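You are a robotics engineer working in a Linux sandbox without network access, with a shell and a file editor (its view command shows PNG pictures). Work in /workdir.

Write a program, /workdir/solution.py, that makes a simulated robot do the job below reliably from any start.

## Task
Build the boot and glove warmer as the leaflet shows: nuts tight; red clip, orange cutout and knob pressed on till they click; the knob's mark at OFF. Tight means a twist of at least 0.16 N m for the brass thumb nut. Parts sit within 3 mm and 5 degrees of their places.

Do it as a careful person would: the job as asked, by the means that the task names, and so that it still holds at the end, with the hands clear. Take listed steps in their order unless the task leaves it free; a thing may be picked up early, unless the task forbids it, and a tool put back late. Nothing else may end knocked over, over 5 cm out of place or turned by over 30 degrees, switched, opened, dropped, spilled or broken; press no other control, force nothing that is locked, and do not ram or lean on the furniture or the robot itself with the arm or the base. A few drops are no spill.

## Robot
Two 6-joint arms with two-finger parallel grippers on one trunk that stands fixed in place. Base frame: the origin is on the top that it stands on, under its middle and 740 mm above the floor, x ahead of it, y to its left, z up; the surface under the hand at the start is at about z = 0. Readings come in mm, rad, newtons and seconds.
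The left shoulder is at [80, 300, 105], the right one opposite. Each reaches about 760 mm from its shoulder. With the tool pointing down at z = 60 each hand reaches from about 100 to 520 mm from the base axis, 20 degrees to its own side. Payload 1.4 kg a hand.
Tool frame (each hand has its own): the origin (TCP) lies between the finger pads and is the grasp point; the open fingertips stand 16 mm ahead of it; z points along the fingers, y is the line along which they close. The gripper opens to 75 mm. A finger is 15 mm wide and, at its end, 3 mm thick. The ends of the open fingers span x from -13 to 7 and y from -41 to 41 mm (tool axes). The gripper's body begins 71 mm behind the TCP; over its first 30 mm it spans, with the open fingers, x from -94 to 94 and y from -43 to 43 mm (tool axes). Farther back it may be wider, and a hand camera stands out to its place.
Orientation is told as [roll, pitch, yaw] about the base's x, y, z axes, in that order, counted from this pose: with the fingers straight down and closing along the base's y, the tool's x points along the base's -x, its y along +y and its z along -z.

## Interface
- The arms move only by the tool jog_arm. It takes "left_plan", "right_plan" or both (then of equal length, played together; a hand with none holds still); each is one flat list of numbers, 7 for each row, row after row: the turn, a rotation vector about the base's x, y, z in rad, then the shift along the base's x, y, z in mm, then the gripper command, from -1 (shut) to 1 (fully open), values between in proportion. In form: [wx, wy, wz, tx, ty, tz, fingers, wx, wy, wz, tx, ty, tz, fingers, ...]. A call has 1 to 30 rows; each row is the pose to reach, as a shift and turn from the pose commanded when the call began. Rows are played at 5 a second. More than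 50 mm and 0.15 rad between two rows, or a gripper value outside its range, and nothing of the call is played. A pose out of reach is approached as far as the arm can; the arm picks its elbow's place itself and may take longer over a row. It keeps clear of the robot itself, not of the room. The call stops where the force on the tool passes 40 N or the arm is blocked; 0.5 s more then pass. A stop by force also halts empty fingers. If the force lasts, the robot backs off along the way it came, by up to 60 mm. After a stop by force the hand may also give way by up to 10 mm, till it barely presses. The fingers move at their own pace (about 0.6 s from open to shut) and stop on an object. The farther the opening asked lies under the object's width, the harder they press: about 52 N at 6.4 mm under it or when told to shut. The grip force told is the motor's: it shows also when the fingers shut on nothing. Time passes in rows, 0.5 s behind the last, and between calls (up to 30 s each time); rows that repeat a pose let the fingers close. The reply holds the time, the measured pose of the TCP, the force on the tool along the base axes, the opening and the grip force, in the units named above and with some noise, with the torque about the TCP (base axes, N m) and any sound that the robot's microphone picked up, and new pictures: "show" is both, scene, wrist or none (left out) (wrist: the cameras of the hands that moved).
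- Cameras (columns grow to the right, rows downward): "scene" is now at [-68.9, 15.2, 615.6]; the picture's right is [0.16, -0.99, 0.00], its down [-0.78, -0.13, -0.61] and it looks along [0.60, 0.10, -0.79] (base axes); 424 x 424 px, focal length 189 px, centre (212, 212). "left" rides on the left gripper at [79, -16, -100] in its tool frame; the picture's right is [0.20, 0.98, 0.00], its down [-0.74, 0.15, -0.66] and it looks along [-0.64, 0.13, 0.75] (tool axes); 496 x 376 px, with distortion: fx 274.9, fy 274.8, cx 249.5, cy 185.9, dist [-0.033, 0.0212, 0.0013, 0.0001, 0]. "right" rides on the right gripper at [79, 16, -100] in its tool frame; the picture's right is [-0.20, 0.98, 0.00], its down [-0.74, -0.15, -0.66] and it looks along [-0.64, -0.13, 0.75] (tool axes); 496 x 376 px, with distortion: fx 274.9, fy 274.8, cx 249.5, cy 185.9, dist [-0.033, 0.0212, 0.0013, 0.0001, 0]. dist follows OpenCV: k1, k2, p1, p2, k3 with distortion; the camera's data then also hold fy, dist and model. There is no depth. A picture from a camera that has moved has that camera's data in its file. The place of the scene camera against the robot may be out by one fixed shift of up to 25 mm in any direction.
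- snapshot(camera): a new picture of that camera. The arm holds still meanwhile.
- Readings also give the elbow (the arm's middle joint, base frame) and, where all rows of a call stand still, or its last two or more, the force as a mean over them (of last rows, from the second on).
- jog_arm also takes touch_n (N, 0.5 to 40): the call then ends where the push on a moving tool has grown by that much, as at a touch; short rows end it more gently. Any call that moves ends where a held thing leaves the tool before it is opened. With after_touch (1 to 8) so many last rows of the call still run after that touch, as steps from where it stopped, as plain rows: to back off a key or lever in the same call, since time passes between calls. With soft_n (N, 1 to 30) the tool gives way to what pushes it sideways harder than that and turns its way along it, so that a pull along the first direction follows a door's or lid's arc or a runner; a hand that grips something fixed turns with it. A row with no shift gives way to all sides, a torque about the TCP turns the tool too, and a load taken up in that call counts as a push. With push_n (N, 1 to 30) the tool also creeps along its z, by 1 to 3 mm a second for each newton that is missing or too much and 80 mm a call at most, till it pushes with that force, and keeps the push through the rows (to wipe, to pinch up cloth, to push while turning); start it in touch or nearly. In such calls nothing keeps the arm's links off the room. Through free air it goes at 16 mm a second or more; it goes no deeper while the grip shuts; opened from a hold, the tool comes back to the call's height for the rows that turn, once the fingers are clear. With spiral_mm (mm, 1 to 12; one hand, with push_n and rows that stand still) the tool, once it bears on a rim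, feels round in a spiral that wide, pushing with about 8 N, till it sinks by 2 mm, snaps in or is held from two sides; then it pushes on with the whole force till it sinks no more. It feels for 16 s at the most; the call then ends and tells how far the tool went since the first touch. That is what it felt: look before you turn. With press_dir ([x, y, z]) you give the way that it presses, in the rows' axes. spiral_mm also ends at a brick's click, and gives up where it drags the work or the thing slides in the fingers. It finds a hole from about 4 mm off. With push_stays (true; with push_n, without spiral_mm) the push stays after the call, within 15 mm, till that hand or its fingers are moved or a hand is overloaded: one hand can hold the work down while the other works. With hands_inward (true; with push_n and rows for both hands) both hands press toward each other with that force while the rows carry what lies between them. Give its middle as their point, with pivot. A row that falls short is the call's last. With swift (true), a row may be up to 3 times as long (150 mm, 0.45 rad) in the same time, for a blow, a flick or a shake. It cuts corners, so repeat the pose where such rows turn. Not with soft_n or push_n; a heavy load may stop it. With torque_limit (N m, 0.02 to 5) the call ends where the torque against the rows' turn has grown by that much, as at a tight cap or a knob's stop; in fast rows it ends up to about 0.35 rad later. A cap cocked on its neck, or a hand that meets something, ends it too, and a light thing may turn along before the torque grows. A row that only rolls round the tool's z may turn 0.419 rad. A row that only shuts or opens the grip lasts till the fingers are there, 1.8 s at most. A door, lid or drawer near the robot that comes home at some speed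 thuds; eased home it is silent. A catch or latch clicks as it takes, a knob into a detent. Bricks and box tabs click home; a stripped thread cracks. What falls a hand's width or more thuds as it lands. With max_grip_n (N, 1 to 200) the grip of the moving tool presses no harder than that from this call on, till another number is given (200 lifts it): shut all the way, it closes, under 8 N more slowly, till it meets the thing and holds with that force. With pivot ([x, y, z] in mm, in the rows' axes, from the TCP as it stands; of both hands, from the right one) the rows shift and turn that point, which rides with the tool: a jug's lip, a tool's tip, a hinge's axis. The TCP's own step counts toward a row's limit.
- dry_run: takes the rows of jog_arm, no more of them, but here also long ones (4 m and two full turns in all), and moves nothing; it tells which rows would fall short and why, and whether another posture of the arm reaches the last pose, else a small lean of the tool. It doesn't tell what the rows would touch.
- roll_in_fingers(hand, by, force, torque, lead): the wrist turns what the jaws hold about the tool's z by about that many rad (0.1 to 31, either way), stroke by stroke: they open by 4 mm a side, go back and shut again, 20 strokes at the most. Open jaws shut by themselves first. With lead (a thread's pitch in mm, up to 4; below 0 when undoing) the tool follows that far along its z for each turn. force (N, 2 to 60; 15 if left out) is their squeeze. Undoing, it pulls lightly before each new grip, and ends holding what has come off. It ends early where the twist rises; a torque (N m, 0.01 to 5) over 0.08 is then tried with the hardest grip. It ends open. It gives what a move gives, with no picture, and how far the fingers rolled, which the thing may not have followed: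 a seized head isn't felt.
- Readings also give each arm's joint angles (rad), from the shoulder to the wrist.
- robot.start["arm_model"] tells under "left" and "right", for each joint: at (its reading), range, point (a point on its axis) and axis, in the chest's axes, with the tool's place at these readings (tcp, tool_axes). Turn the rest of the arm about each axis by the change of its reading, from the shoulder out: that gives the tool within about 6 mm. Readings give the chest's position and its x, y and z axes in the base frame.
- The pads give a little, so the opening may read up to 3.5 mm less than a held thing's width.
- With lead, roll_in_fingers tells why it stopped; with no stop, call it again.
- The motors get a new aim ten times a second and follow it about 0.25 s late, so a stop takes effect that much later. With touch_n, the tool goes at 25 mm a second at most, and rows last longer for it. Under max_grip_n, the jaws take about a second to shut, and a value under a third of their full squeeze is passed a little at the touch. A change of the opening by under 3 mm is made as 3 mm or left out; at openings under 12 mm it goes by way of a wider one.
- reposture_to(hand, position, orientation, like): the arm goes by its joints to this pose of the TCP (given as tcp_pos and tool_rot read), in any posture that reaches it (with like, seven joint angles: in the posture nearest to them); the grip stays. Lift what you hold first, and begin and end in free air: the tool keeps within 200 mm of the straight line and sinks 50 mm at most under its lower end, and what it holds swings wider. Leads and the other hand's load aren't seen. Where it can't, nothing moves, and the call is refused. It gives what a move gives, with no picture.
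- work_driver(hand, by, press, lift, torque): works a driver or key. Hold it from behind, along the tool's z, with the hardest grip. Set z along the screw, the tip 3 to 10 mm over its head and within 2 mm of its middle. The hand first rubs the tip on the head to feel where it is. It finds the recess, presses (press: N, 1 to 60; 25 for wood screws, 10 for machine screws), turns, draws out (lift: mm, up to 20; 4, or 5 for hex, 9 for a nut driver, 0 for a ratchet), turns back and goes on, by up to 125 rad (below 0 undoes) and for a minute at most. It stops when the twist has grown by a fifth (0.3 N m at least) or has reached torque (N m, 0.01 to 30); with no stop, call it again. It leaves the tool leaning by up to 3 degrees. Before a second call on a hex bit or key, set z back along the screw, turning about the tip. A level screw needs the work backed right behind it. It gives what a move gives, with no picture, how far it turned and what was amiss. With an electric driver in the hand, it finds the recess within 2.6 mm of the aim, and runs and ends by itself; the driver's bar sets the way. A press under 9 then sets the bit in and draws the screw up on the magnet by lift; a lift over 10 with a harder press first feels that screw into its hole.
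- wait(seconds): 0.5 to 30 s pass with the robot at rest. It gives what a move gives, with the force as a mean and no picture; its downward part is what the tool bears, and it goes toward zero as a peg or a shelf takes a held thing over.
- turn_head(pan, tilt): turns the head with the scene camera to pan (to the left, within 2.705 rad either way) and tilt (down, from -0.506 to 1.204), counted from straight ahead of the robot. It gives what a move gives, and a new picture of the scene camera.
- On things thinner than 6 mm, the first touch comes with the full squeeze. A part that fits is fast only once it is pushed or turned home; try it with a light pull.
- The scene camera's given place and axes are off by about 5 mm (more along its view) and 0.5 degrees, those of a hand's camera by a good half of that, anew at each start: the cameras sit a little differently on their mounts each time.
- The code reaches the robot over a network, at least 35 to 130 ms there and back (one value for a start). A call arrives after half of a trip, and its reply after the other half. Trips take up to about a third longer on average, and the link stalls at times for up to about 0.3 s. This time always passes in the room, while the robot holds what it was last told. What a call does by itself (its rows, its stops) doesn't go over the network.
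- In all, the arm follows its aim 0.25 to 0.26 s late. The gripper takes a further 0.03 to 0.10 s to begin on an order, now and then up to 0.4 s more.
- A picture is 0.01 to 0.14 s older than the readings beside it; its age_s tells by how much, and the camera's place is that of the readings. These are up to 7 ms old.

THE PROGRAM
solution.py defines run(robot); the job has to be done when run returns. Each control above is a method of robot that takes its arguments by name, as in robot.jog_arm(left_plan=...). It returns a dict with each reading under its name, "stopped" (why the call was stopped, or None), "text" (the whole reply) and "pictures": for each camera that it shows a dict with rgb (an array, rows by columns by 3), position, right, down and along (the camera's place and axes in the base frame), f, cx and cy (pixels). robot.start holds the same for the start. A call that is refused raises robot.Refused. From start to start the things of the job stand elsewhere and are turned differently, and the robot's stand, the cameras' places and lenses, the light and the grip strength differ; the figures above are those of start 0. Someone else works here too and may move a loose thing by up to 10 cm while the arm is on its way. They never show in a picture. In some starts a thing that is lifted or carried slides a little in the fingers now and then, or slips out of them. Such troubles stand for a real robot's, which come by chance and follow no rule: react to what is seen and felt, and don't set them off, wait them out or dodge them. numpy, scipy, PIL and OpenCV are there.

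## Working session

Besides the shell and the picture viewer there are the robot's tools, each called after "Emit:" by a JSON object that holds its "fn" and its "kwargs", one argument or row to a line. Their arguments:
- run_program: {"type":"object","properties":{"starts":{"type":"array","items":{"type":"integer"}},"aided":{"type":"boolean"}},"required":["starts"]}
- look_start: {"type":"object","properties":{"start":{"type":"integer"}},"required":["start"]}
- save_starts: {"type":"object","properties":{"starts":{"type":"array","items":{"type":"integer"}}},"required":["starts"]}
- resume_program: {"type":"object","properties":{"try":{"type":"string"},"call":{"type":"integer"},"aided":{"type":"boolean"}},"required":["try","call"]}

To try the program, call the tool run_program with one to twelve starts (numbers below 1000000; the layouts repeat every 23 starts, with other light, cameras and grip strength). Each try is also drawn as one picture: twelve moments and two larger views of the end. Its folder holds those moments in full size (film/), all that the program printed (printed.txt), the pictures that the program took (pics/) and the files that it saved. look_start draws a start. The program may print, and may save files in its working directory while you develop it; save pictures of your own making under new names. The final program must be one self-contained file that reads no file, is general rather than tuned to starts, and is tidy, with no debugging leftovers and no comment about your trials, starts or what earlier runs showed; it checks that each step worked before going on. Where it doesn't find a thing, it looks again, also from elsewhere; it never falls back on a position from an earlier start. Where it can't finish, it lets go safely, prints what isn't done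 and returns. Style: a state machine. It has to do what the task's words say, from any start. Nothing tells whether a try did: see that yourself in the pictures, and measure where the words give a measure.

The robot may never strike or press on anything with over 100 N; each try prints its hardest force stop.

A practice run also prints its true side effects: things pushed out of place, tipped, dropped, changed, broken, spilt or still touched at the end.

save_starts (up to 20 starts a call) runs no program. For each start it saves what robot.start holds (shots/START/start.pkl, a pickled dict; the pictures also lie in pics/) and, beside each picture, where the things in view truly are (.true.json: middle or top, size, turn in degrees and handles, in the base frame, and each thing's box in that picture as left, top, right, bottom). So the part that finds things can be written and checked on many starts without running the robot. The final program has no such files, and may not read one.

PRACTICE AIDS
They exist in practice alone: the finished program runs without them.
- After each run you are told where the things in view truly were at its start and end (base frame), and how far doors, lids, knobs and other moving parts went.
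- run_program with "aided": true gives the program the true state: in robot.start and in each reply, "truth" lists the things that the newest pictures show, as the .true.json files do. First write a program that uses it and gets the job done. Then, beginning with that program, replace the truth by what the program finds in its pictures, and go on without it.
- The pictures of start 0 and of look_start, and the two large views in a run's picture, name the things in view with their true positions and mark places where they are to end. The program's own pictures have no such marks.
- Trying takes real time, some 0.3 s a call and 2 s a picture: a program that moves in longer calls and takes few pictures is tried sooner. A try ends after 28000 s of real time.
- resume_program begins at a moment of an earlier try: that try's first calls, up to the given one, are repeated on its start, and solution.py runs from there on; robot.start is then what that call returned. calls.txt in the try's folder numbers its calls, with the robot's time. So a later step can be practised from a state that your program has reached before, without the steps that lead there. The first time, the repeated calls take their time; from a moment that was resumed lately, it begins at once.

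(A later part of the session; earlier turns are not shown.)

```bash
cd /workdir && ls && wc -l src/*.py && cat src/a_head.py src/b_solid.py
```

```text
__pycache__
build.py
cams5.pkl
core.py
dev.py
e1.py
e2.py
e3.py
e4.py
e5.py
errfit.py
fake.py
fitgeo.py
geo.py
harness.py
kin.py
kin0.py
mk.py
mont.py
old.py
ortho.py
pics
runs
sfm.py
shots
solution.py
src
start0
t1.py
t2.py
t3.py
t4.py
t5.py
t6.py
t7.py
tab.py
v
v6.pkl
  170 src/a_head.py
  207 src/b_solid.py
  218 src/c_models.py
  292 src/d_view.py
   26 src/e_detect.py
  175 src/f_bench.py
  113 src/h_rig.py
   66 src/k_job.py
 1267 total
"""Builds the boot and glove warmer with two arms.

Units are mm, rad, N and s. A pose is a 4 x 4 matrix; most helpers also take stacks of them.
"""
import itertools
from collections import Counter
from dataclasses import dataclass, field
from functools import cache, cached_property

import cv2
import numpy as np
from scipy.sparse.csgraph import dijkstra
from scipy.spatial import ConvexHull
from scipy.spatial.transform import Rotation

X, Y, Z = np.eye(3)
rad = np.radians


# ---------------------------------------------------------------- poses

def norm(v):
    return np.linalg.norm(v, axis=-1)


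def unit(v):
    return v / np.maximum(norm(v), 1e-9)[..., None]


def turn(rotvec):
    """Rotation matrices of rotation vectors."""
    rotvec = np.array(rotvec, float)
    return Rotation.from_rotvec(rotvec.reshape(-1, 3)).as_matrix().reshape(rotvec.shape + (3,))


def about(axis, angle):
    return turn(np.multiply.outer(angle, axis))


def rotvec_of(rot):
    return Rotation.from_matrix(np.array(rot).reshape(-1, 3, 3)).as_rotvec().reshape(rot.shape[:-1])


def pose(place=(0, 0, 0), rot=np.eye(3)):
    place = np.asarray(place, float)
    out = np.zeros(np.broadcast_shapes(place.shape[:-1], rot.shape[:-2]) + (4, 4))
    out[..., :3, :3], out[..., :3, 3], out[..., 3, 3] = rot, place, 1
    return out


def at(T):
    return T[..., :3, 3]


def axes(T):
    return T[..., :3, :3]


def inv(T):
    back = np.swapaxes(axes(T), -1, -2)
    return pose(-(back @ at(T)[..., None])[..., 0], back)


def carry(T, points):
    """Points (n, 3) of a frame, in the frame that holds its pose."""
    return np.asarray(points, float) @ np.swapaxes(axes(T), -1, -2) + at(T)[..., None, :]


def shifted(T, shift):
    return pose(at(T) + shift, axes(T))


def nudged(T, step):
    """The pose turned about its own origin by step[:3] and shifted by step[3:], in the outer axes."""
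    return pose(at(T) + step[..., 3:], turn(step[..., :3]) @ axes(T))


def gap(A, B):
    """The step that nudges A into B."""
    return np.concatenate([rotvec_of(axes(B) @ np.swapaxes(axes(A), -1, -2)), at(B) - at(A)], -1)


def aligning(a, b):
    """The smallest rotation that takes direction a to direction b."""
    axis = np.cross(a, b)
    return about(unit(axis), np.arctan2(norm(axis), a @ b))


def heading(v):
    return np.arctan2(v[..., 1], v[..., 0])


def wrap(angle):
    return (angle + np.pi) % (2 * np.pi) - np.pi


# ---------------------------------------------------------------- arm kinematics

HANDS = ("left", "right")
SIDE = {"left": 1, "right": -1}
DOWN = np.diag([-1.0, 1.0, -1.0])
SHOULDER = np.array([20.0, 0, 105])
UPPER_ARM = np.array([0, 0, 264.0])
FOREARM = np.array([245.0, 0, 60])
WRIST = np.array([0, 0, -74.0])
HAND = np.array([-44.0, 0, -166.3])
JOINT_MIN = np.array([-2.5, -1.45, 0.34, -1.53, -1.45, -2.04])
JOINT_MAX = np.array([2.5, 2.0, 2.95, 1.53, 1.45, 2.04])


def base_of(hand):
    return np.array([60.0, 300 * SIDE[hand], 0])


def linkage(hand, q):
    """Tool pose, a point on each joint's axis and the axes. Joints count alike on both arms."""
    q = np.asarray(q, float)
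    swing = about(Z, q[..., 0])
    upper = swing @ about(Y, q[..., 1])
    fore = upper @ about(Y, q[..., 2] - np.pi / 2)
    wrist = fore @ about(Y, q[..., 3] - np.pi / 2)
    yawed = wrist @ about(X, q[..., 4])
    rolled = yawed @ about(Z, q[..., 5])
    root = np.broadcast_to(base_of(hand), q.shape[:-1] + (3,))
    shoulder = root + swing @ SHOULDER
    elbow = shoulder + upper @ UPPER_ARM
    bend = elbow + fore @ FOREARM
    centre = bend + wrist @ WRIST
    points = np.stack([root, shoulder, elbow, bend, centre, centre], -2)
    dirs = np.stack([swing @ Z, swing @ Y, swing @ Y, swing @ Y, wrist @ X, yawed @ Z], -2)
    return pose(centre + rolled @ HAND, rolled @ DOWN), points, dirs


def forward(hand, q):
    return linkage(hand, q)[0]


def jacobian(hand, q, point=None):
    """Turn and shift of a point that rides on the tool (default: the TCP), for each joint."""
    tool, points, dirs = linkage(hand, q)
    point = at(tool) if point is None else point
    return np.swapaxes(np.concatenate([dirs, np.cross(dirs, point[..., None, :] - points)], -1), -1, -2)


def inverse(hand, T):
    """Joint angles for tool poses; the elbow's angle is 0 where a pose is out of reach."""
    rolled = axes(T) @ DOWN
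    centre = at(T) - rolled @ HAND - base_of(hand)
    swing = heading(centre)
    rest = about(Z, -swing) @ rolled
    pitch = np.arctan2(rest[..., 0, 2], rest[..., 2, 2])
    out = norm(centre[..., :2]) - WRIST[2] * np.sin(pitch) - SHOULDER[0]
    up = centre[..., 2] - WRIST[2] * np.cos(pitch) - SHOULDER[2]
    a, b = norm(UPPER_ARM), norm(FOREARM)
    cosine = (out ** 2 + up ** 2 - a * a - b * b) / (2 * a * b)
    bent = np.arccos(np.clip(cosine, -1, 1))
    shoulder = np.arctan2(out, up) - np.arctan2(b * np.sin(bent), a + b * np.cos(bent))
    elbow = bent + np.arctan2(FOREARM[2], FOREARM[0])
    return np.stack([swing, shoulder, np.where(cosine < 1, elbow, 0), wrap(pitch + np.pi - shoulder - elbow),
                     -np.arcsin(np.clip(rest[..., 1, 2], -1, 1)), np.arctan2(rest[..., 1, 0], rest[..., 1, 1])], -1)


def weight_torque(hand, q):
    """The torque (N m) that the arm's own weight puts on each joint."""
    tool, points, dirs = linkage(hand, q)
    middles = (points[..., 1:4, :] + points[..., 2:5, :]) / 2
    masses = np.concatenate([middles, carry(tool, [[-44, 0, -131], [-25, 0, -85]])], -2)
    weights = np.array([1.47, 0.98, 0.47, 0.4, 0.75]) * 9.81e-3 * (np.arange(1, 6) >= np.arange(6)[:, None])
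    levers = np.einsum("jm,...mk->...jk", weights, masses) - weights.sum(1)[:, None] * points
    return (np.cross(levers, -Z) * dirs).sum(-1)


# ---------------------------------------------------------------- solid models

class Box:
    """A box along the axes of its solid, with rounded edges."""

    def __init__(self, xs, ys, zs, colour=None, fillet=0.0, drawn=True, solid=True):
        self.lo, self.hi = np.sort(np.array([xs, ys, zs], float)).T
        self.colour, self.fillet, self.drawn, self.solid = colour, fillet, drawn, solid

    def distance(self, points):
        d = np.abs(points - (self.lo + self.hi) / 2) - (self.hi - self.lo) / 2
        return norm(np.maximum(d, 0)) + np.minimum(d.max(-1), 0)

    def entry(self, start, ray, inset=0.0):
        """How far along its ray each start enters the box; infinite where it misses."""
        inset = np.minimum(inset, (self.hi - self.lo) / 2)
        a, b = (self.lo + inset - start) / ray, (self.hi - inset - start) / ray
        near = np.maximum(np.minimum(a, b).max(-1), 0)
        return np.where(near < np.maximum(a, b).min(-1), near, np.inf)

    def rims(self, spacing):
        """Points on the edges, with the normals of the two faces that meet there."""
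        size = self.hi - self.lo
        for k in np.flatnonzero(size > 4):
            count = max(1, int((size[k] - 3) / spacing))
            along = self.lo[k] + 1.5 + (size[k] - 3) * (np.arange(count) + 0.5) / count
            i, j = (k + 1) % 3, (k + 2) % 3
            for u, v in itertools.product((-1, 1), repeat=2):
                points = np.tile(np.where(u * np.eye(3)[i] + v * np.eye(3)[j] > 0, self.hi, self.lo), (count, 1))
                points[:, k] = along
                yield points, u * np.eye(3)[i], v * np.eye(3)[j], self.fillet

    def flanks(self, eye, spacing):
        return ()

    def skin(self, spacing):
        """Points spread over the faces, and their normals."""
        size = self.hi - self.lo
        for k, side in itertools.product(range(3), (0, 1)):
            counts = np.where(np.arange(3) == k, 1, np.ceil(size / spacing)).astype(int)
            shares = (np.indices(counts).reshape(3, -1).T + 0.5) / counts
            shares[:, k] = side
            yield self.lo + shares * size, (2 * side - 1) * np.eye(3)[k]


class Tube:
    """An upright cylinder, hollow if it has a bore. Its top may be rounded more than its foot."""

    def __init__(self, radius, zs, colour=None, bore=0.0, xy=(0, 0), fillet=0.0, dome=None, drawn=True, solid=True):
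        self.radius, self.bore, self.xy = radius, bore, np.array(xy, float)
        self.lo, self.hi = np.r_[self.xy - radius, zs[0]], np.r_[self.xy + radius, zs[1]]
        self.colour, self.fillet, self.drawn, self.solid = colour, fillet, drawn, solid
        self.dome = fillet if dome is None else dome

    def distance(self, points):
        r = norm(points[..., :2] - self.xy)
        across = np.maximum(r - self.radius, self.bore - r if self.bore else -np.inf)
        along = np.maximum(self.lo[2] - points[..., 2], points[..., 2] - self.hi[2])
        return np.hypot(np.maximum(across, 0), np.maximum(along, 0)) + np.minimum(np.maximum(across, along), 0)

    def entry(self, start, ray, inset=0.0):
        offset, flat = start[..., :2] - self.xy, ray[..., :2]
        square = (flat ** 2).sum(-1)
        nearest = -(offset * flat).sum(-1) / square

        def chord(radius):
            half = np.sqrt(np.maximum(nearest ** 2 - ((offset ** 2).sum(-1) - radius ** 2) / square, 0))
            return nearest - half, nearest + half

        top = self.hi[2] - inset - (0.75 * self.dome if self.dome > 3 else 0)
        a, b = (self.lo[2] + inset - start[..., 2]) / ray[..., 2], (top - start[..., 2]) / ray[..., 2]
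        first, last = chord(self.radius - inset)
        near, far = np.maximum(np.maximum(np.minimum(a, b), first), 0), np.minimum(np.maximum(a, b), last)
        if self.bore:
            first, last = chord(self.bore + inset)
            near = np.where((near >= first) & (near < last), last, near)
        return np.where(near < far, near, np.inf)

    def rims(self, spacing):
        for radius, outward in ((self.radius, 1), (self.bore, -1)):
            if radius:
                count = 4 * max(3, int(np.pi / 2 * radius / spacing))
                radial = about(Z, (np.arange(count) + 0.5) * 2 * np.pi / count) @ X
                for z, up in ((self.lo[2], -Z), (self.hi[2], Z)):
                    fillet = 0 if outward < 0 else self.dome if up[2] > 0 else self.fillet
                    yield np.r_[self.xy, z] + radius * radial, outward * radial, up, fillet

    def flanks(self, eye, spacing):
        """Points and normals on the two straight outlines, as seen from the eye."""
        toward = eye[:2] - self.xy
        low, high = self.lo[2] + self.fillet, self.hi[2] - self.dome
        count = max(1, round((high - low) / spacing))
        for side in (-1, 1):
            normal = about(Z, heading(toward) + side * np.arccos(min(1, self.radius / norm(toward)))) @ X
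            heights = low + (high - low) * (np.arange(count) + 0.5) / count
            yield np.r_[self.xy, 0] + self.radius * normal + np.outer(heights, Z), np.tile(normal, (count, 1))

    def skin(self, spacing):
        """Points spread over the outside, and their normals."""
        def spread(low, high):
            count = int(np.ceil((high - low) / spacing))
            return low + (high - low) * (np.arange(count) + 0.5) / max(count, 1)

        dome = self.dome if self.dome > 3 else 0
        low, high = self.lo[2], self.hi[2]
        profile = [(self.radius, z, 1, 0) for z in spread(low, high - dome)]
        profile += [(r, low, 0, -1) for r in spread(self.bore, self.radius)]
        profile += [(r, high, 0, 1) for r in spread(self.bore, self.radius - dome)]
        profile += [(self.radius - dome * (1 - np.cos(a)), high - dome * (1 - np.sin(a)), np.cos(a), np.sin(a))
                    for a in spread(0, dome * np.pi / 2) / max(dome, 1)]
        for r, z, out, up in profile:
            radial = about(Z, spread(0, 2 * np.pi * r) / r) @ X
            yield np.r_[self.xy, z] + r * radial, out * radial + up * Z


class Solid:
    """A rigid union of boxes and tubes. A piece that isn't solid is a marking or a hole on another."""

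    def __init__(self, *pieces, spacing=2.5):
        self.pieces, self.spacing = pieces, spacing
        self.bulk = [piece for piece in pieces if piece.solid]
        self.lo = np.min([piece.lo for piece in pieces], 0)
        self.hi = np.max([piece.hi for piece in pieces], 0)
        self.corners = np.array(list(itertools.product(*zip(self.lo, self.hi))))

    def distance(self, points):
        return np.min([piece.distance(points) for piece in self.bulk], 0)

    def hides(self, points, eye, slack=0.1):
        """Which points the solid hides from the eye (both in its own frame)."""
        ray = eye - points + 1e-7
        return np.any([piece.entry(points, ray, slack + 0.45 * piece.fillet) < 1 for piece in self.bulk], 0)

    @cached_property
    def balls(self):
        """Rows of centre and radius along the solid's outside, to keep it clear of things."""
        spacing = np.clip(norm(self.hi - self.lo) / 10, 6, 16)
        points = [points for piece in self.bulk for found in (piece.rims(spacing), piece.skin(1.5 * spacing))
                  for points, *_ in found]
        points = np.vstack(points)
        return np.c_[points, np.zeros(len(points))]

    @cached_property
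    def rims(self):
        rows = []
        for piece in self.pieces:
            for points, n1, n2, fillet in piece.rims(self.spacing) if piece.drawn else ():
                n1, n2 = np.broadcast_to(n1, points.shape), np.broadcast_to(n2, points.shape)
                around = points + 0.5 * np.array([n1 - n2, n2 - n1, n1 + n2])
                filled = np.zeros(around.shape[:2], bool)
                for other in self.bulk if piece.solid else ():
                    if other.colour == piece.colour:
                        filled |= other.distance(around) < 0
                flush = filled.sum(0) % 2 == 1
                rows.append(np.c_[points, n1, n2, np.full(len(points), fillet)][~flush])
        return np.vstack(rows)

    def edges(self, eye):
        """Points, tangents and outward normals of the edges that show from the eye."""
        points, n1, n2, fillet = np.split(self.rims, [3, 6, 9], 1)
        core = points - fillet * (n1 + n2)
        sight = unit(eye - core)
        a, b = (n1 * sight).sum(1, keepdims=True), (n2 * sight).sum(1, keepdims=True)
        outline = a * b < 0
        normals = unit(np.where(outline, np.abs(b) * n1 + np.abs(a) * n2, n1 + n2))
        tangents = np.where(outline & (fillet > 3), np.cross(normals, sight), np.cross(n1, n2))
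        keep = (outline | (a > 0) & (fillet < 3))[:, 0]
        found = [((core + fillet * normals)[keep], tangents[keep], normals[keep])]
        for piece in self.bulk:
            for points, normals in piece.flanks(eye, self.spacing) if piece.drawn else ():
                found.append((points, np.tile(Z, (len(points), 1)), normals))
        points, tangents, normals = (np.vstack(column) for column in zip(*found))
        seen = ~self.hides(points + 0.05 * normals, eye)
        return points[seen], tangents[seen], normals[seen]


class Hull:
    """The convex hull of some points. It only hides things and gets in their way."""
    colour, fillet, drawn, solid = None, 0.0, False, True

    def __init__(self, points):
        self.points = np.array(points, float)
        self.lo, self.hi = self.points.min(0), self.points.max(0)
        self.planes = np.unique(ConvexHull(self.points).equations.round(6), axis=0)

    def distance(self, points):
        return (points @ self.planes[:, :3].T + self.planes[:, 3]).max(-1)

    def entry(self, start, ray, inset=0.0):
        rate = ray @ self.planes[:, :3].T
        crossing = -(start @ self.planes[:, :3].T + self.planes[:, 3] + inset) / rate
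        near = np.maximum(np.where(rate < 0, crossing, 0).max(-1), 0)
        return np.where(near < np.where(rate > 0, crossing, np.inf).min(-1), near, np.inf)


class Balls:
    """Balls that get in the way of things."""
    solid = True

    def __init__(self, centres, radii):
        self.centres, self.radii = centres, radii
        self.lo, self.hi = (centres - radii[:, None]).min(0), (centres + radii[:, None]).max(0)

    def distance(self, points):
        return (norm(points[..., None, :] - self.centres) - self.radii).min(-1)
```

```bash
cd /workdir && cat src/c_models.py
```

```text
# ---------------------------------------------------------------- the fixtures, in the frame of the case's middle

BOARD_TOP = 6.0
FLOOR, RIM, CONSOLE_TOP, GUIDE_TOP, STUD_TOP = 12.0, 66.0, 36.0, 28.0, 88.0
SPINDLE, SOCKET, SHAFT = (0, 62), (54, 5), (-110, 0)
STUDS = ((0, 108), (0, -108))
HEATER_SLOT, DUST_SLOT, CHARCOAL_SLOT = (5, 12.6), (-36, 6.6), (-72, 8.6)
TABLE = np.array([[-410, -605], [380, 605]])


def case_solid():
    pieces = [Box((-130, -80), (-65, 65), (BOARD_TOP, CONSOLE_TOP), "white", fillet=1.0),
              Box((-127, -82), (-60, 60), (CONSOLE_TOP - 0.01, CONSOLE_TOP), "black", solid=False),
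              Box((-76, 76), (-126, 126), (BOARD_TOP, FLOOR), drawn=False),
              Tube(14, (FLOOR, 22), xy=SPINDLE), Tube(3, (22, 56), xy=SPINDLE),
              Tube(11.5, (FLOOR, 22), bore=8.5, xy=SOCKET), Tube(3, (CONSOLE_TOP, 46), xy=SHAFT)]
    for s in (-1, 1):
        pieces += [Box((76 * s, 80 * s), (-120, 120), (BOARD_TOP, RIM), "white", fillet=1.0),
                   Box((-70, 70), (126 * s, 130 * s), (BOARD_TOP, RIM), "white", fillet=1.0)]
        pieces += [Tube(10, (BOARD_TOP, RIM), "white", xy=(70 * s, 120 * t), drawn=False) for t in (-1, 1)]
        for y, half in (HEATER_SLOT, DUST_SLOT, CHARCOAL_SLOT):
            pieces.append(Box((28.6 * s, 31.6 * s), (y - half - 3, y + half + 3), (FLOOR, GUIDE_TOP), "guide"))
            pieces += [Box((12.4 * s, 28.6 * s), (y + half * t, y + (half + 3) * t), (FLOOR, GUIDE_TOP), "guide")
                       for t in (-1, 1)]
    for stud in STUDS:
        pieces += [Tube(7, (FLOOR, RIM), xy=stud), Tube(4, (RIM, STUD_TOP), xy=stud)]
    return Solid(*pieces, spacing=3.0)


CASE = case_solid()
BOARD = Solid(Box((-155, 155), (-425, 425), (0, BOARD_TOP), "board"), spacing=8.0)
PEGS = Solid(*[Tube(radius, (BOARD_TOP, 22), "black", xy=(120, y), fillet=1.0)
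               for y, radius in ((180, 9.3), (250, 9.3), (320, 12.3), (390, 12.3))])

# The leaflet leans back on its stand; its frame lies under the middle of its lower edge.
LEAN = about(Y, rad(24))
SHEET = Solid(Box((0, 3), (-210, 210), (0, 297), "white"), spacing=10.0)
LEAFLET = Solid(Hull([corner for y in (-210, 210) for corner in ((0, y, 0), LEAN @ (0, y, 297), (190, y, 0))]))
LEAFLET_PLACE = pose((181, 3, 0))

# The head's post and the arms' feet, in the base frame.
TRUNK = Solid(Tube(48, (0, 30)), Box((-110, 25), (-30, 30), (0, 700)),
              *[piece for side in (-1, 1) for piece in (Box((22, 96), (198 * side, 402 * side), (0, 22)),
                                                        Tube(58, (0, 140), xy=(60, 300 * side)))])


# ---------------------------------------------------------------- the hand

# A finger in sections: tool z, front and back along tool x, thickness.
FINGER = np.array([[16.5, 6.5, -6, 2.8], [-12, 6.5, -25, 6.6], [-48, 7, -58, 23], [-64, 8.5, -94, 24]])
WIDEST = 75.0


def hand_solid(opening):
    pieces = [Hull(list(itertools.product((8.5, -94), (-62, 62), (-63, -100))))]
    for side, k in itertools.product((-1, 1), range(len(FINGER) - 1)):
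        pieces.append(Hull([(x, side * (opening / 2 + y), z) for z, front, back, thick in FINGER[k:k + 2]
                            for x in (front, back) for y in (0, thick)]))
    return Solid(*pieces)


@cache
def hand_balls(hand, opening):
    """Rows of centre and radius that fill the hand, in the tool's frame."""
    balls = []
    for z in (15, 11, 7, 2, -3, -9, -15, -22, -30, -39, -49, -58):
        front, back, thick = (np.interp(-z, -FINGER[:, 0], column) for column in FINGER.T[1:])
        count = int((front - back - thick) / max(4.5, 0.7 * thick)) + 2
        balls += [(x, side * (opening + thick) / 2, z, thick / 2) for side in (-1, 1)
                  for x in np.linspace(back + thick / 2, front - thick / 2, count)]
    half = max(46, opening / 2 + 24)
    balls += [(x, y, -82, 19) for x in (-76, -54, -32, -10) for y in np.linspace(18 - half, half - 18, 4)]
    balls += [(x, y, z, 4) for x in (-91, 6) for y in np.linspace(3 - half, half - 3, 5) for z in (-67, -97)]
    lens, side = np.array([79, -16 * SIDE[hand], -100]), SIDE[hand]
    sides = np.array([[0.2 * side, 0.98, 0], [-0.74, 0.15 * side, -0.66], [-0.64, 0.13 * side, 0.75]])
    balls += [(*(lens + np.array(corner) @ sides), 9)
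              for corner in itertools.product((-15, 0, 15), (-15, 0, 15), (-5, -19))]
    balls += [(-44, 0, -122, 44), (-44, 0, -166, 50), (10, -6 * side, -118, 26), (48, -12 * side, -120, 26)]
    return np.array(balls)


def arm_balls(hand, q, opening, load=None):
    """Centres (..., n, 3) and radii of the balls that fill an arm, its hand and a load (balls in the tool's frame)."""
    tool, joints, _ = linkage(hand, q)
    riding = hand_balls(hand, round(opening))
    riding = riding if load is None else np.vstack([riding, load])
    shares = np.array([[0.4, 0.6, 0, 0], [0, 1, 0, 0], [0, 0.75, 0.25, 0], [0, 0.5, 0.5, 0], [0, 0.25, 0.75, 0],
                       [0, 0, 1, 0]])
    centres = np.concatenate([shares @ joints[..., 1:5, :], carry(tool, riding[:, :3])], -2)
    return centres, np.r_[[50, 70, 60, 55, 50, 48], riding[:, 3]]


# ---------------------------------------------------------------- the parts, each upright on its own origin

UPRIGHT, UPSIDE_DOWN, ON_ITS_SIDE, ON_ITS_END = np.eye(3), about(X, np.pi), about(X, np.pi / 2), about(Y, np.pi / 2)
ALL_ROUND = about(Z, rad(np.arange(0, 360, 15)))
HALF_TURNS = np.array([np.eye(3), about(Z, np.pi), about(X, np.pi), about(Y, np.pi)])


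class Kind:
    """A kind of part: its solid, the turns that leave it alike, the ways it can lie and be held.

    A hold is a direction of closing (a turn about the part's z), a width, heights on the part's axis and depths
    in the fingers. The grasps come as an array of tool poses: one row for each way of holding, with its alike copies.
    """

    def __init__(self, name, solid, alike, rests, holds, pitches=np.arange(-135, 136, 7.5)):
        self.name, self.solid, self.rests, self.holds, self.pitches = name, solid, rests, holds, pitches
        self.colour = solid.pieces[0].colour
        self.middle = (solid.lo + solid.hi) / 2
        self.size = solid.hi - solid.lo
        self.round = isinstance(solid.pieces[0], Tube)
        self.alike = pose(self.middle - alike @ self.middle, alike)

    @cached_property
    def grasps(self):
        """Tool poses in the part's frame, widths and costs."""
        rows = []
        for yaw, width, heights, depths in self.holds:
            for height, depth, pitch in itertools.product(heights, depths, rad(self.pitches)):
                rot = about(Z, yaw) @ about(Y, pitch) @ DOWN
                tool = pose(height * Z - rot @ (-1.5, 0, depth), rot)
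                balls = hand_balls("left", round(width + 8))
                if (self.solid.distance(carry(tool, balls[:, :3])) - balls[:, 3]).min() > 2:
                    rows.append((self.alike @ tool, width, 0.03 * depth + 0.1 * heights.index(height)))
        return tuple(np.array(column) for column in zip(*rows))

    def resting(self, rot, middle, ground):
        """The pose in which the part, turned by rot, lies on the ground with its middle over a point."""
        if self.round:
            height = (abs(rot[2, 2]) * self.size[2] + np.sqrt(max(0, 1 - rot[2, 2] ** 2)) * self.size[0]) / 2
        else:
            height = np.abs(rot[2]) @ self.size / 2
        return pose(np.r_[middle[:2], ground + height] - rot @ self.middle, rot)

    def middle_of(self, T):
        return carry(T, [self.middle])[..., 0, :]


def block(name, colour, thickness, height, face):
    solid = Solid(Box((-28, 28), (-thickness / 2, thickness / 2), (0, height), colour, fillet=1.0),
                  Box((-24.5, 24.5), (-thickness / 2 - 0.02, thickness / 2 + 0.02), (3.5, height - 3.5), face,
                      drawn=False, solid=False))
    holds = [(0, thickness, [height - 12, height - 6], [6]),
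             (np.pi / 2, 56, [height - 12, height / 2], [6, 11, 14, 16])]
    return Kind(name, solid, HALF_TURNS, (UPRIGHT, ON_ITS_SIDE, ON_ITS_END), holds)


def pipe(name, radius, length):
    solid = Solid(Tube(radius, (0, length), "white", bore=radius - 3, fillet=1.0), spacing=3.0)
    holds = [(0, 2 * radius, [length - 14, length - 35, length / 2], [2, 10])]
    return Kind(name, solid, np.concatenate([ALL_ROUND, ALL_ROUND @ UPSIDE_DOWN]), (UPRIGHT, ON_ITS_SIDE), holds)


def nozzle(name, colour, radius):
    solid = Solid(Tube(radius, (0, 52), colour, fillet=0.5, dome=radius - 1.5),
                  Tube(radius + 0.02, (15, 26), "mixed", drawn=False, solid=False))
    return Kind(name, solid, ALL_ROUND, (UPRIGHT, ON_ITS_SIDE), [(0, 2 * radius, [27, 18], [2, 9])])


EVERY_WAY = (UPRIGHT, ON_ITS_SIDE, UPSIDE_DOWN)
CUTOUT = Kind("orange cutout", Solid(Tube(8, (0, 30), "orange", fillet=1.0),
                                     Tube(8.02, (3, 11), "mixed", solid=False), spacing=1.5),
              ALL_ROUND, EVERY_WAY, [(0, 16, [22, 26, 15], [8, 11, 13])])
FAN = Kind("fan wheel", Solid(Tube(28, (26.5, 28), "white", bore=20), Tube(28, (0, 1.5), "white"),
                              Tube(8.7, (1.5, 28), "white", bore=3.7), Tube(27, (1.5, 26.5), bore=21, drawn=False)),
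           ALL_ROUND, EVERY_WAY, [(0, 56, [16, 21], [6, 11])])
HEATER = block("heater", "copper", 24, 40, "mixed")
CLIP = Kind("red clip", Solid(Tube(8, (0, 12), "red", fillet=1.0), spacing=1.5),
            ALL_ROUND, EVERY_WAY, [(0, 16, [7, 9], [11, 13])])
DUST_FILTER = block("dust filter", "green", 12, 46, "white")
CHARCOAL_FILTER = block("charcoal filter", "black", 16, 46, "black")
DECK_TOP = RIM + 4
LONG_SOCKETS, SHORT_SOCKETS = ((42, 52), (42, -52)), ((-42, 52), (-42, -52))
DECK = Kind("deck", Solid(Box((-80, 80), (-130, 130), (0, 4), "black"),
                          Box((-7, 7), (-22, 22), (4, 32), "black", fillet=2.5, drawn=False),
                          *[Tube(20, (4, 24), "blue", bore=16.5, xy=xy, fillet=0.5) for xy in LONG_SOCKETS],
                          *[Tube(17, (4, 24), "yellow", bore=13.5, xy=xy, fillet=0.5) for xy in SHORT_SOCKETS],
                          *[Tube(5, (3.99, 4), xy=xy, solid=False) for xy in STUDS], spacing=3.5),
            HALF_TURNS[:1], (UPRIGHT,), [(yaw, 14, [19], [6]) for yaw in (np.pi / 2, -np.pi / 2)],
            np.arange(-45, 46, 7.5))
KNOB = Kind("knob", Solid(Tube(13.8, (0, 19), "white", fillet=0.5),
                          Box((1.5, 13), (-1.3, 1.3), (18.99, 19.02), "red", solid=False), spacing=2.0),
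            HALF_TURNS[:1], EVERY_WAY, [(yaw, 28, [11], [10]) for yaw in rad(np.arange(0, 360, 15))],
            np.arange(-135, 136, 15))
NUT = Kind("thumb nut", Solid(Tube(14.8, (5, 16), "brass", bore=4.2, fillet=0.5), Tube(10, (0, 5), "brass", bore=4.2),
                              spacing=2.0),
           ALL_ROUND, EVERY_WAY, [(0, 30, [10], [10, 13])])
SHORT_PIPE, LONG_PIPE = pipe("short pipe", 13, 90), pipe("long pipe", 16, 150)
YELLOW_NOZZLE, BLUE_NOZZLE = nozzle("yellow nozzle", "yellow", 17), nozzle("blue nozzle", "blue", 20)


@dataclass(eq=False)
class Step:
    """A part to fit: its seat in the case's frame, how deep it goes in, and the push that takes it home."""
    kind: Kind
    seat: np.ndarray
    depth: float
    push: float


NOZZLE_DEPTH = 20.0
STEPS = [Step(CUTOUT, pose((*SOCKET, FLOOR)), 10, 28),
         Step(FAN, pose((*SPINDLE, 22)), 34, 8),
         Step(HEATER, pose((0, HEATER_SLOT[0], FLOOR)), 16, 8),
         Step(CLIP, pose((*SPINDLE, 50)), 6, 28),
         Step(DUST_FILTER, pose((0, DUST_SLOT[0], FLOOR)), 16, 8),
         Step(CHARCOAL_FILTER, pose((0, CHARCOAL_SLOT[0], FLOOR)), 16, 8),
         Step(DECK, pose((0, 0, RIM)), 22, 5),
         Step(KNOB, pose((*SHAFT, CONSOLE_TOP + 1)), 9, 28),
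         *[Step(NUT, pose((*xy, DECK_TOP)), 18, 3) for xy in STUDS],
         *[Step(SHORT_PIPE, pose((*xy, DECK_TOP)), 20, 20) for xy in SHORT_SOCKETS],
         *[Step(LONG_PIPE, pose((*xy, DECK_TOP)), 20, 20) for xy in LONG_SOCKETS],
         *[Step(YELLOW_NOZZLE, pose((*xy, DECK_TOP + 90 - NOZZLE_DEPTH)), NOZZLE_DEPTH, 20) for xy in SHORT_SOCKETS],
         *[Step(BLUE_NOZZLE, pose((*xy, DECK_TOP + 150 - NOZZLE_DEPTH)), NOZZLE_DEPTH, 20) for xy in LONG_SOCKETS]]
KIT = Counter(step.kind for step in STEPS)
```

```bash
cd /workdir && cat src/d_view.py src/e_detect.py
```

```text
# ---------------------------------------------------------------- pictures and edge fitting

def camera_of(picture):
    """The pose of a picture's camera as the robot reads it."""
    u, _, vt = np.linalg.svd(np.array([picture["right"], picture["down"], picture["along"]], float).T)
    return pose(picture["position"], u @ vt)


class View:
    """A picture with the pose of its camera; for a hand's camera also the hand and its joint angles."""

    def __init__(self, picture, camera, hand=None, q=None, drift=None, tool=None, opening=0.0):
        self.rgb, self.camera, self.hand, self.q, self.drift = picture["rgb"], camera, hand, q, drift
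        self.focal = np.array([picture["f"], picture.get("fy", picture["f"])], float)
        self.centre = np.array([picture["cx"], picture["cy"]], float)
        self.lens = np.array(picture.get("dist", np.zeros(5)), float)
        self.size = np.array(self.rgb.shape[1::-1])
        self.opening, self.fingers = opening, None if tool is None else hand_solid(opening)
        self.tool_in_camera = None if tool is None else inv(camera) @ tool
        self.sighting = None

    @property
    def eye(self):
        return at(self.camera)

    @property
    def tool(self):
        return self.camera @ self.tool_in_camera

    def project(self, points):
        """Pixels of points; those behind the camera or far to its side land outside the picture."""
        local = (points - self.eye) @ axes(self.camera)
        flat = local[..., :2] / np.maximum(local[..., 2:], np.maximum(norm(local[..., :2])[..., None] / 3, 1e-3))
        x, y, r2 = flat[..., 0], flat[..., 1], (flat ** 2).sum(-1)
        k1, k2, p1, p2, k3 = self.lens
        skew = np.stack([2 * p1 * x * y + p2 * (r2 + 2 * x * x), p1 * (r2 + 2 * y * y) + 2 * p2 * x * y], -1)
        return (flat * (1 + r2 * (k1 + r2 * (k2 + r2 * k3)))[..., None] + skew) * self.focal + self.centre

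    def rays(self, pixels):
        pixels = np.asarray(pixels, float)
        flat = cv2.undistortPoints(((pixels - self.centre) / self.focal).reshape(-1, 1, 2), np.eye(3), self.lens)
        return unit(np.c_[flat[:, 0], np.ones(len(flat))] @ axes(self.camera).T).reshape(pixels.shape[:-1] + (3,))

    def on_plane(self, pixels, height):
        rays = self.rays(pixels)
        return self.eye + rays * (height - self.eye[2]) / np.minimum(rays[..., 2:], -1e-3)

    def framed(self, pixels, border=3):
        return ((pixels > border) & (pixels < self.size - 1 - border)).all(-1)

    def shows(self, points, others=()):
        """Which points are in the picture and hidden neither by the hand nor by the other (solid, pose) pairs."""
        seen = self.framed(self.project(points))
        for solid, T, slack in [(s, T, 0.1) for s, T in others] + (
                [(self.fingers, self.tool, -1.0)] if self.fingers else []):
            if seen.any():
                back = inv(T)
                seen[seen] = ~solid.hides(carry(back, points[seen]), carry(back, [self.eye])[0], slack)
        return seen

    @cached_property
    def open_to_view(self):
        """For each block of 4 x 4 pixels, whether it is well clear of the hand."""
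        pixels = 4.0 * np.dstack(np.indices(self.size[::-1] // 4 + 1)[::-1])
        back = inv(self.tool)
        hidden = self.fingers.hides(carry(back, self.eye + 400 * self.rays(pixels).reshape(-1, 3)),
                                    carry(back, [self.eye])[0], -4.0)
        return ~hidden.reshape(pixels.shape[:2])

    @cached_property
    def slopes(self):
        smooth = cv2.GaussianBlur(self.rgb.astype(np.float32), (0, 0), 0.6)
        return cv2.Scharr(smooth, -1, 1, 0, scale=1 / 32), cv2.Scharr(smooth, -1, 0, 1, scale=1 / 32)

    @cached_property
    def grain(self):
        """The slope that mere noise has in this picture."""
        return max(0.8, float(np.median(np.sqrt((self.slopes[0][::4, ::4] ** 2).mean(-1)))))

    @cached_property
    def edge_maps(self):
        """Blurred edge strength for each of eight directions."""
        maps = []
        for angle in np.arange(8) * np.pi / 8:
            across = np.sqrt(((self.slopes[0] * np.cos(angle) + self.slopes[1] * np.sin(angle)) ** 2).mean(-1))
            along = np.sqrt(((self.slopes[1] * np.cos(angle) - self.slopes[0] * np.sin(angle)) ** 2).mean(-1))
            strength = np.clip((across - along - self.grain) / (4 * self.grain), 0, 1).astype(np.float32)
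            maps.append(cv2.GaussianBlur(strength, (0, 0), 2.0) - cv2.GaussianBlur(strength, (0, 0), 9.0))
        return np.array(maps)

    def edge_samples(self, solid, T, others=()):
        """Points, pixels and picture normals of a solid's visible edges, and each pixel's rate across its edge."""
        points, tangents, _ = solid.edges(carry(inv(T), [self.eye])[0])
        points, tangents = carry(T, points), tangents @ axes(T).T
        seen = self.shows(points, others)
        points, tangents = points[seen], tangents[seen]
        pixels = self.project(points)
        rates = (self.project(points[:, None] + 0.01 * np.eye(3)) - pixels[:, None]) * 100
        along = unit(np.einsum("nk,nkj->nj", tangents, rates))
        normals = np.c_[-along[:, 1], along[:, 0]]
        return points, pixels, normals, np.einsum("nkj,nj->nk", rates, normals)

    def edge_peaks(self, pixels, normals, reach):
        """Offsets and weights of the three strongest edges across each sample."""
        steps = np.arange(-reach - 0.5, reach + 0.6, 0.5)
        grid = (pixels[:, None] + normals[:, None] * steps[:, None]).astype(np.float32)
        slope = sum(cv2.remap(s, grid[..., 0], grid[..., 1], cv2.INTER_CUBIC) * normals[:, k, None, None]
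                    for k, s in enumerate(self.slopes))
        slope = np.sqrt((slope ** 2).mean(-1))
        before, here, after = slope[:, :-2], slope[:, 1:-1], slope[:, 2:]
        peaks = np.where((here > before) & (here >= after), here, 0)
        offsets = steps[1:-1] + 0.25 * (before - after) / np.minimum(before - 2 * here + after, -1e-6)
        best = np.argsort(-peaks, 1)[:, :3]
        peaks, offsets = np.take_along_axis(peaks, best, 1), np.take_along_axis(offsets, best, 1)
        weights = np.clip((peaks / self.grain - 1.5) / 4, 0, 1) * np.sqrt(peaks / np.maximum(peaks[:, :1], 1e-6))
        return np.where(peaks > 0, offsets, 0), weights


@dataclass
class Fit:
    T: np.ndarray
    info: np.ndarray      # what the pictures tell about a nudge of T
    support: float        # share of the edge samples that lie on an edge of the picture
    count: int


def fit_edges(views, solids, T, info, others=(), reaches=(4, 2, 1.5), start=None):
    """Fits the pose of solids that share a frame to the edges in the views.

    T is the expected pose and info the inverse covariance of its nudge. The search begins at start, or at T.
    """
    current = T if start is None else start
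    seen, support, count = np.zeros((6, 6)), 0.0, 0
    for reach in reaches:
        rows, offsets, weights = [], [], []
        for view, solid in itertools.product(views, solids):
            rest = [(other, current) for other in solids if other is not solid]
            points, pixels, normals, rates = view.edge_samples(solid, current, list(others) + rest)
            if len(points):
                offset, weight = view.edge_peaks(pixels, normals, reach)
                rows.append(np.c_[np.cross(points - at(current), rates), rates])
                offsets.append(offset)
                weights.append(weight)
        if not rows:
            return Fit(current, np.zeros((6, 6)), 0.0, 0)
        rows, offsets, weights = np.vstack(rows), np.vstack(offsets), np.vstack(weights)
        step, so_far = np.zeros(6), gap(T, current)
        for spread in np.geomspace(reach / 2, max(0.45, reach / 6), 6):
            misses = offsets - (rows @ step)[:, None]
            likely = weights * np.exp(-0.5 * (misses / spread) ** 2)
            share = likely / (likely.sum(1, keepdims=True) + 0.25)
            seen = rows.T @ (rows * share.sum(1, keepdims=True))
            step = np.linalg.solve(seen + info, rows.T @ (share * offsets).sum(1) - info @ so_far)
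        current = nudged(current, step)
        misses = offsets - (rows @ step)[:, None]
        support, count = float((weights * np.exp(-0.5 * (misses / 0.7) ** 2)).max(1).mean()), len(rows)
    return Fit(current, seen, support, count)


def certainty(turns, shifts, rot=np.eye(3)):
    """Inverse covariance of a nudge from its standard deviations (degrees, mm) along the axes rot."""
    both = np.kron(np.eye(2), rot)
    return both @ np.diag(np.r_[rad(np.broadcast_to(turns, 3)), np.broadcast_to(shifts, 3)] ** -2.0) @ both.T


def lever(arm):
    """Turns a nudge about one point into the same nudge about a point that lies arm further."""
    out = np.eye(6)
    out[3:, :3] = np.cross(np.eye(3), arm).T
    return out


def scan_camera(view, solids, span):
    """Camera poses, turned by up to span pixels, from which the fixtures' edges fall best on the picture's."""
    found = [view.edge_samples(solid, np.eye(4)) for solid in solids]
    pixels, normals = (np.vstack([f[k] for f in found]) for k in (1, 2))
    if len(pixels) < 60:
        return []
    pick = np.linspace(0, len(pixels) - 1, min(len(pixels), 350)).astype(int)
    pixels, bins = pixels[pick], np.round(heading(normals[pick]) * 8 / np.pi).astype(int) % 8
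    pans = np.stack(np.meshgrid(*[np.arange(-span, span + 1, 3.0)] * 2), -1).reshape(-1, 2) / view.focal
    flat = (pixels - view.centre) / view.focal
    ranked = []
    for roll, zoom in itertools.product(rad([-4, -2, 0, 2, 4]), (0.94, 1, 1.06)):
        rots = turn(np.c_[pans[:, 1], -pans[:, 0], np.full(len(pans), roll)])
        local = np.c_[flat.mean(0) + (flat - flat.mean(0)) * zoom, np.ones(len(flat))] @ rots
        spots = np.round(local[..., :2] / local[..., 2:] * view.focal + view.centre).astype(int)
        inside = view.framed(spots, 0)
        spots = np.clip(spots, 0, view.size - 1)
        scores = (view.edge_maps[bins, spots[..., 1], spots[..., 0]] * inside).mean(1)
        ranked.append((scores.max(), pose(view.eye / zoom, axes(view.camera) @ rots[scores.argmax()])))
    return [camera for _, camera in sorted(ranked, key=lambda entry: -entry[0])[:5]]


# ---------------------------------------------------------------- self-calibration

class Calibration:
    """Where the tools and cameras truly are in the case's frame, learnt from the pictures of the case and board.

    For each arm: the joints' zero errors, their give under the arm's weight, their play, the camera's mount and
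    the arm's footing. The last three unknowns are the case's heading and place in the base frame.
    """
    ARM_MEAN = np.r_[np.zeros(6), [0, 8e-4, 0.001, 0.0065, 0.007, 0], [0.0022, 2e-4, 0, 8e-4, 8e-4, 8e-4], np.zeros(12)]
    ARM_SPREAD = np.r_[[0.01, 0.01, 0.012, 0.04, 0.03, 0.03], [1e-6, 3e-4, 3e-4, 0.002, 0.002, 1e-6],
                       [7e-4, 3e-4, 3e-4, 5e-4, 5e-4, 5e-4], [0.005] * 3, [2.0] * 3, [0.01, 0.01, 1e-6, 7, 7, 3]]
    UNMODELLED = np.diag(np.r_[rad([0.08] * 3), [0.35] * 3] ** 2)

    def __init__(self, mounts, case):
        self.mounts, self.sightings = mounts, []
        self.prior = np.r_[self.ARM_MEAN, self.ARM_MEAN, heading(axes(case) @ X), at(case)[:2]]
        self.spread = np.r_[self.ARM_SPREAD, self.ARM_SPREAD, 0.03, 20, 20]
        self.values, self.covariance = self.prior.copy(), np.diag(self.spread ** 2)

    def _own(self, hand, values):
        start = 30 * HANDS.index(hand)
        return np.split((self.values if values is None else values)[..., start:start + 30], 5, -1)

    def base(self, values=None):
        """The robot's base frame."""
        values = self.values if values is None else values
        return inv(pose(values[..., -2:] @ np.eye(2, 3), about(Z, values[..., -3])))

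    def footing(self, hand, values=None):
        """The frame in which an arm's kinematics hold."""
        return self.base(values) @ nudged(pose(base_of(hand)), self._own(hand, values)[4]) @ pose(-base_of(hand))

    def bend(self, hand, q, drift=0.0, values=None):
        """What to add to read joint angles to get the true ones; drift is the way that each last moved."""
        zero, give, play = self._own(hand, values)[:3]
        return zero + give * weight_torque(hand, q) - play * drift

    def mount(self, hand, values=None):
        error = self._own(hand, values)[3]
        return self.mounts[hand] @ pose(error[..., 3:], turn(error[..., :3]))

    def tool(self, hand, q, drift=0.0, values=None):
        return self.footing(hand, values) @ forward(hand, q + self.bend(hand, q, drift, values))

    def camera(self, hand, q, drift=0.0, values=None):
        return self.tool(hand, q, drift, values) @ self.mount(hand, values)

    def _rates(self, hand, q, drift):
        """The cameras' poses, and how their nudges follow the unknowns."""
        steps = 1e-3 * self.spread
        seen = self.camera(hand, q, drift, (self.values + np.r_[np.zeros((1, len(steps))), np.diag(steps)])[:, None])
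        return seen[0], np.moveaxis(gap(seen[:1], seen[1:]), 0, -1) / steps

    def doubt(self, view):
        """Covariance of the nudge of the view's camera."""
        rates = self._rates(view.hand, view.q[None], view.drift[None])[1][0]
        return rates @ self.covariance @ rates.T + self.UNMODELLED

    def slack(self, view):
        """By how many pixels things may lie off where the view expects them."""
        doubt = self.doubt(view)
        return view.focal[0] * np.sqrt(np.trace(doubt[:3, :3]) + np.trace(doubt[3:, 3:]) / 300 ** 2)

    def sight(self, view, solids, others=()):
        """Finds the view's camera from solids that lie in the case's frame. Gives a Fit of the camera."""
        expected, slack, to_case = view.camera, self.slack(view), lever(-view.eye)
        info = np.linalg.inv(4 * to_case @ self.doubt(view) @ to_case.T)
        starts = scan_camera(view, solids, min(66, 3 * np.ceil(slack))) if slack > 4 else [expected]
        fits = []
        for start in starts:
            moved = expected @ inv(start)
            fits.append(fit_edges([view], solids, np.eye(4), info, [(s, moved @ T) for s, T in others],
                                  (7, 4, 2.5, 1.5) if slack > 4 else (4, 2, 1.5), moved))
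        if not fits:
            return Fit(expected, np.zeros((6, 6)), 0.0, 0)
        best = max(fits, key=lambda fit: fit.support)
        return Fit(inv(best.T) @ expected, to_case.T @ best.info @ to_case, best.support, best.count)

    def learn(self, view, fit):
        """Adds a sighting and solves for the unknowns again."""
        info = np.linalg.inv(np.linalg.inv(fit.info / 4 + 1e-6 * np.eye(6)) + self.UNMODELLED)
        self.sightings.append((view.hand, view.q, view.drift, fit.T, info))
        for _ in range(2 if len(self.sightings) < 20 else 1):
            normal, pull = np.diag(self.spread ** -2), (self.prior - self.values) / self.spread ** 2
            for hand in HANDS:
                own = [sighting[1:] for sighting in self.sightings if sighting[0] == hand]
                if own:
                    q, drift, seen, info = (np.array(column) for column in zip(*own))
                    expected, rates = self._rates(hand, q, drift)
                    miss = gap(expected, seen)
                    trust = info / (1 + np.einsum("ni,nij,nj->n", miss, info, miss) / 40)[:, None, None] ** 0.5
                    weighted = np.einsum("nik,nij->nkj", rates, trust)
                    normal = normal + np.einsum("nkj,njl->kl", weighted, rates)
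                    pull = pull + np.einsum("nkj,nj->k", weighted, miss)
            self.covariance = np.linalg.inv(normal)
            self.values = self.values + self.covariance @ pull


# ---------------------------------------------------------------- finding the case

def find_case(view):
    """The case's pose in the base frame from the head's picture, by the dark board on the pale table; or None."""
    cell, corner, shape = 5.0, np.array([-200.0, -1000.0]), (220, 400)
    ground = np.dstack([*(np.indices(shape) * cell + corner[:, None, None]), np.full(shape, BOARD_TOP)])
    pixels = view.project(ground).astype(np.float32)
    red, green, blue = np.moveaxis(np.log(cv2.remap(view.rgb, pixels, None, cv2.INTER_LINEAR) + 4.0), -1, 0)
    near = (np.abs(ground[..., 0] - 250) < 250) & (np.abs(ground[..., 1]) < 400)
    table = near & (green > np.percentile(green[near], 45)) & (red - blue > np.percentile((red - blue)[near], 45))
    shade, redness, warmth = (m - np.median(m[table]) for m in (green, red - green, green - blue))
    wood = (np.abs(shade) < 0.3) & (np.abs(redness) < 0.07) & (np.abs(warmth) < 0.1)
    board = (shade < -0.35) & (shade > -1.4) & (redness > 0.1) & (warmth < 0.05)
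    evidence = (board.astype(np.float32) - wood) * view.framed(pixels)
    offsets = np.dstack(np.indices((201, 201)) - 100) * cell
    best = (0.2, None)
    for yaw in rad(np.arange(-60, 61, 2)):
        beyond = (np.abs(offsets @ about(Z, yaw)[:2, :2]) - BOARD.hi[:2]).max(-1)
        template = np.where(np.abs(beyond) < 50, -np.sign(beyond), 0).astype(np.float32)
        scores = cv2.filter2D(evidence, -1, template / np.abs(template).sum(), borderType=cv2.BORDER_CONSTANT)
        if scores.max() > best[0]:
            spot = corner + cell * np.array(np.unravel_index(scores.argmax(), shape))
            best = scores.max(), pose(np.r_[spot, 0], about(Z, yaw))
    return best[1]
```

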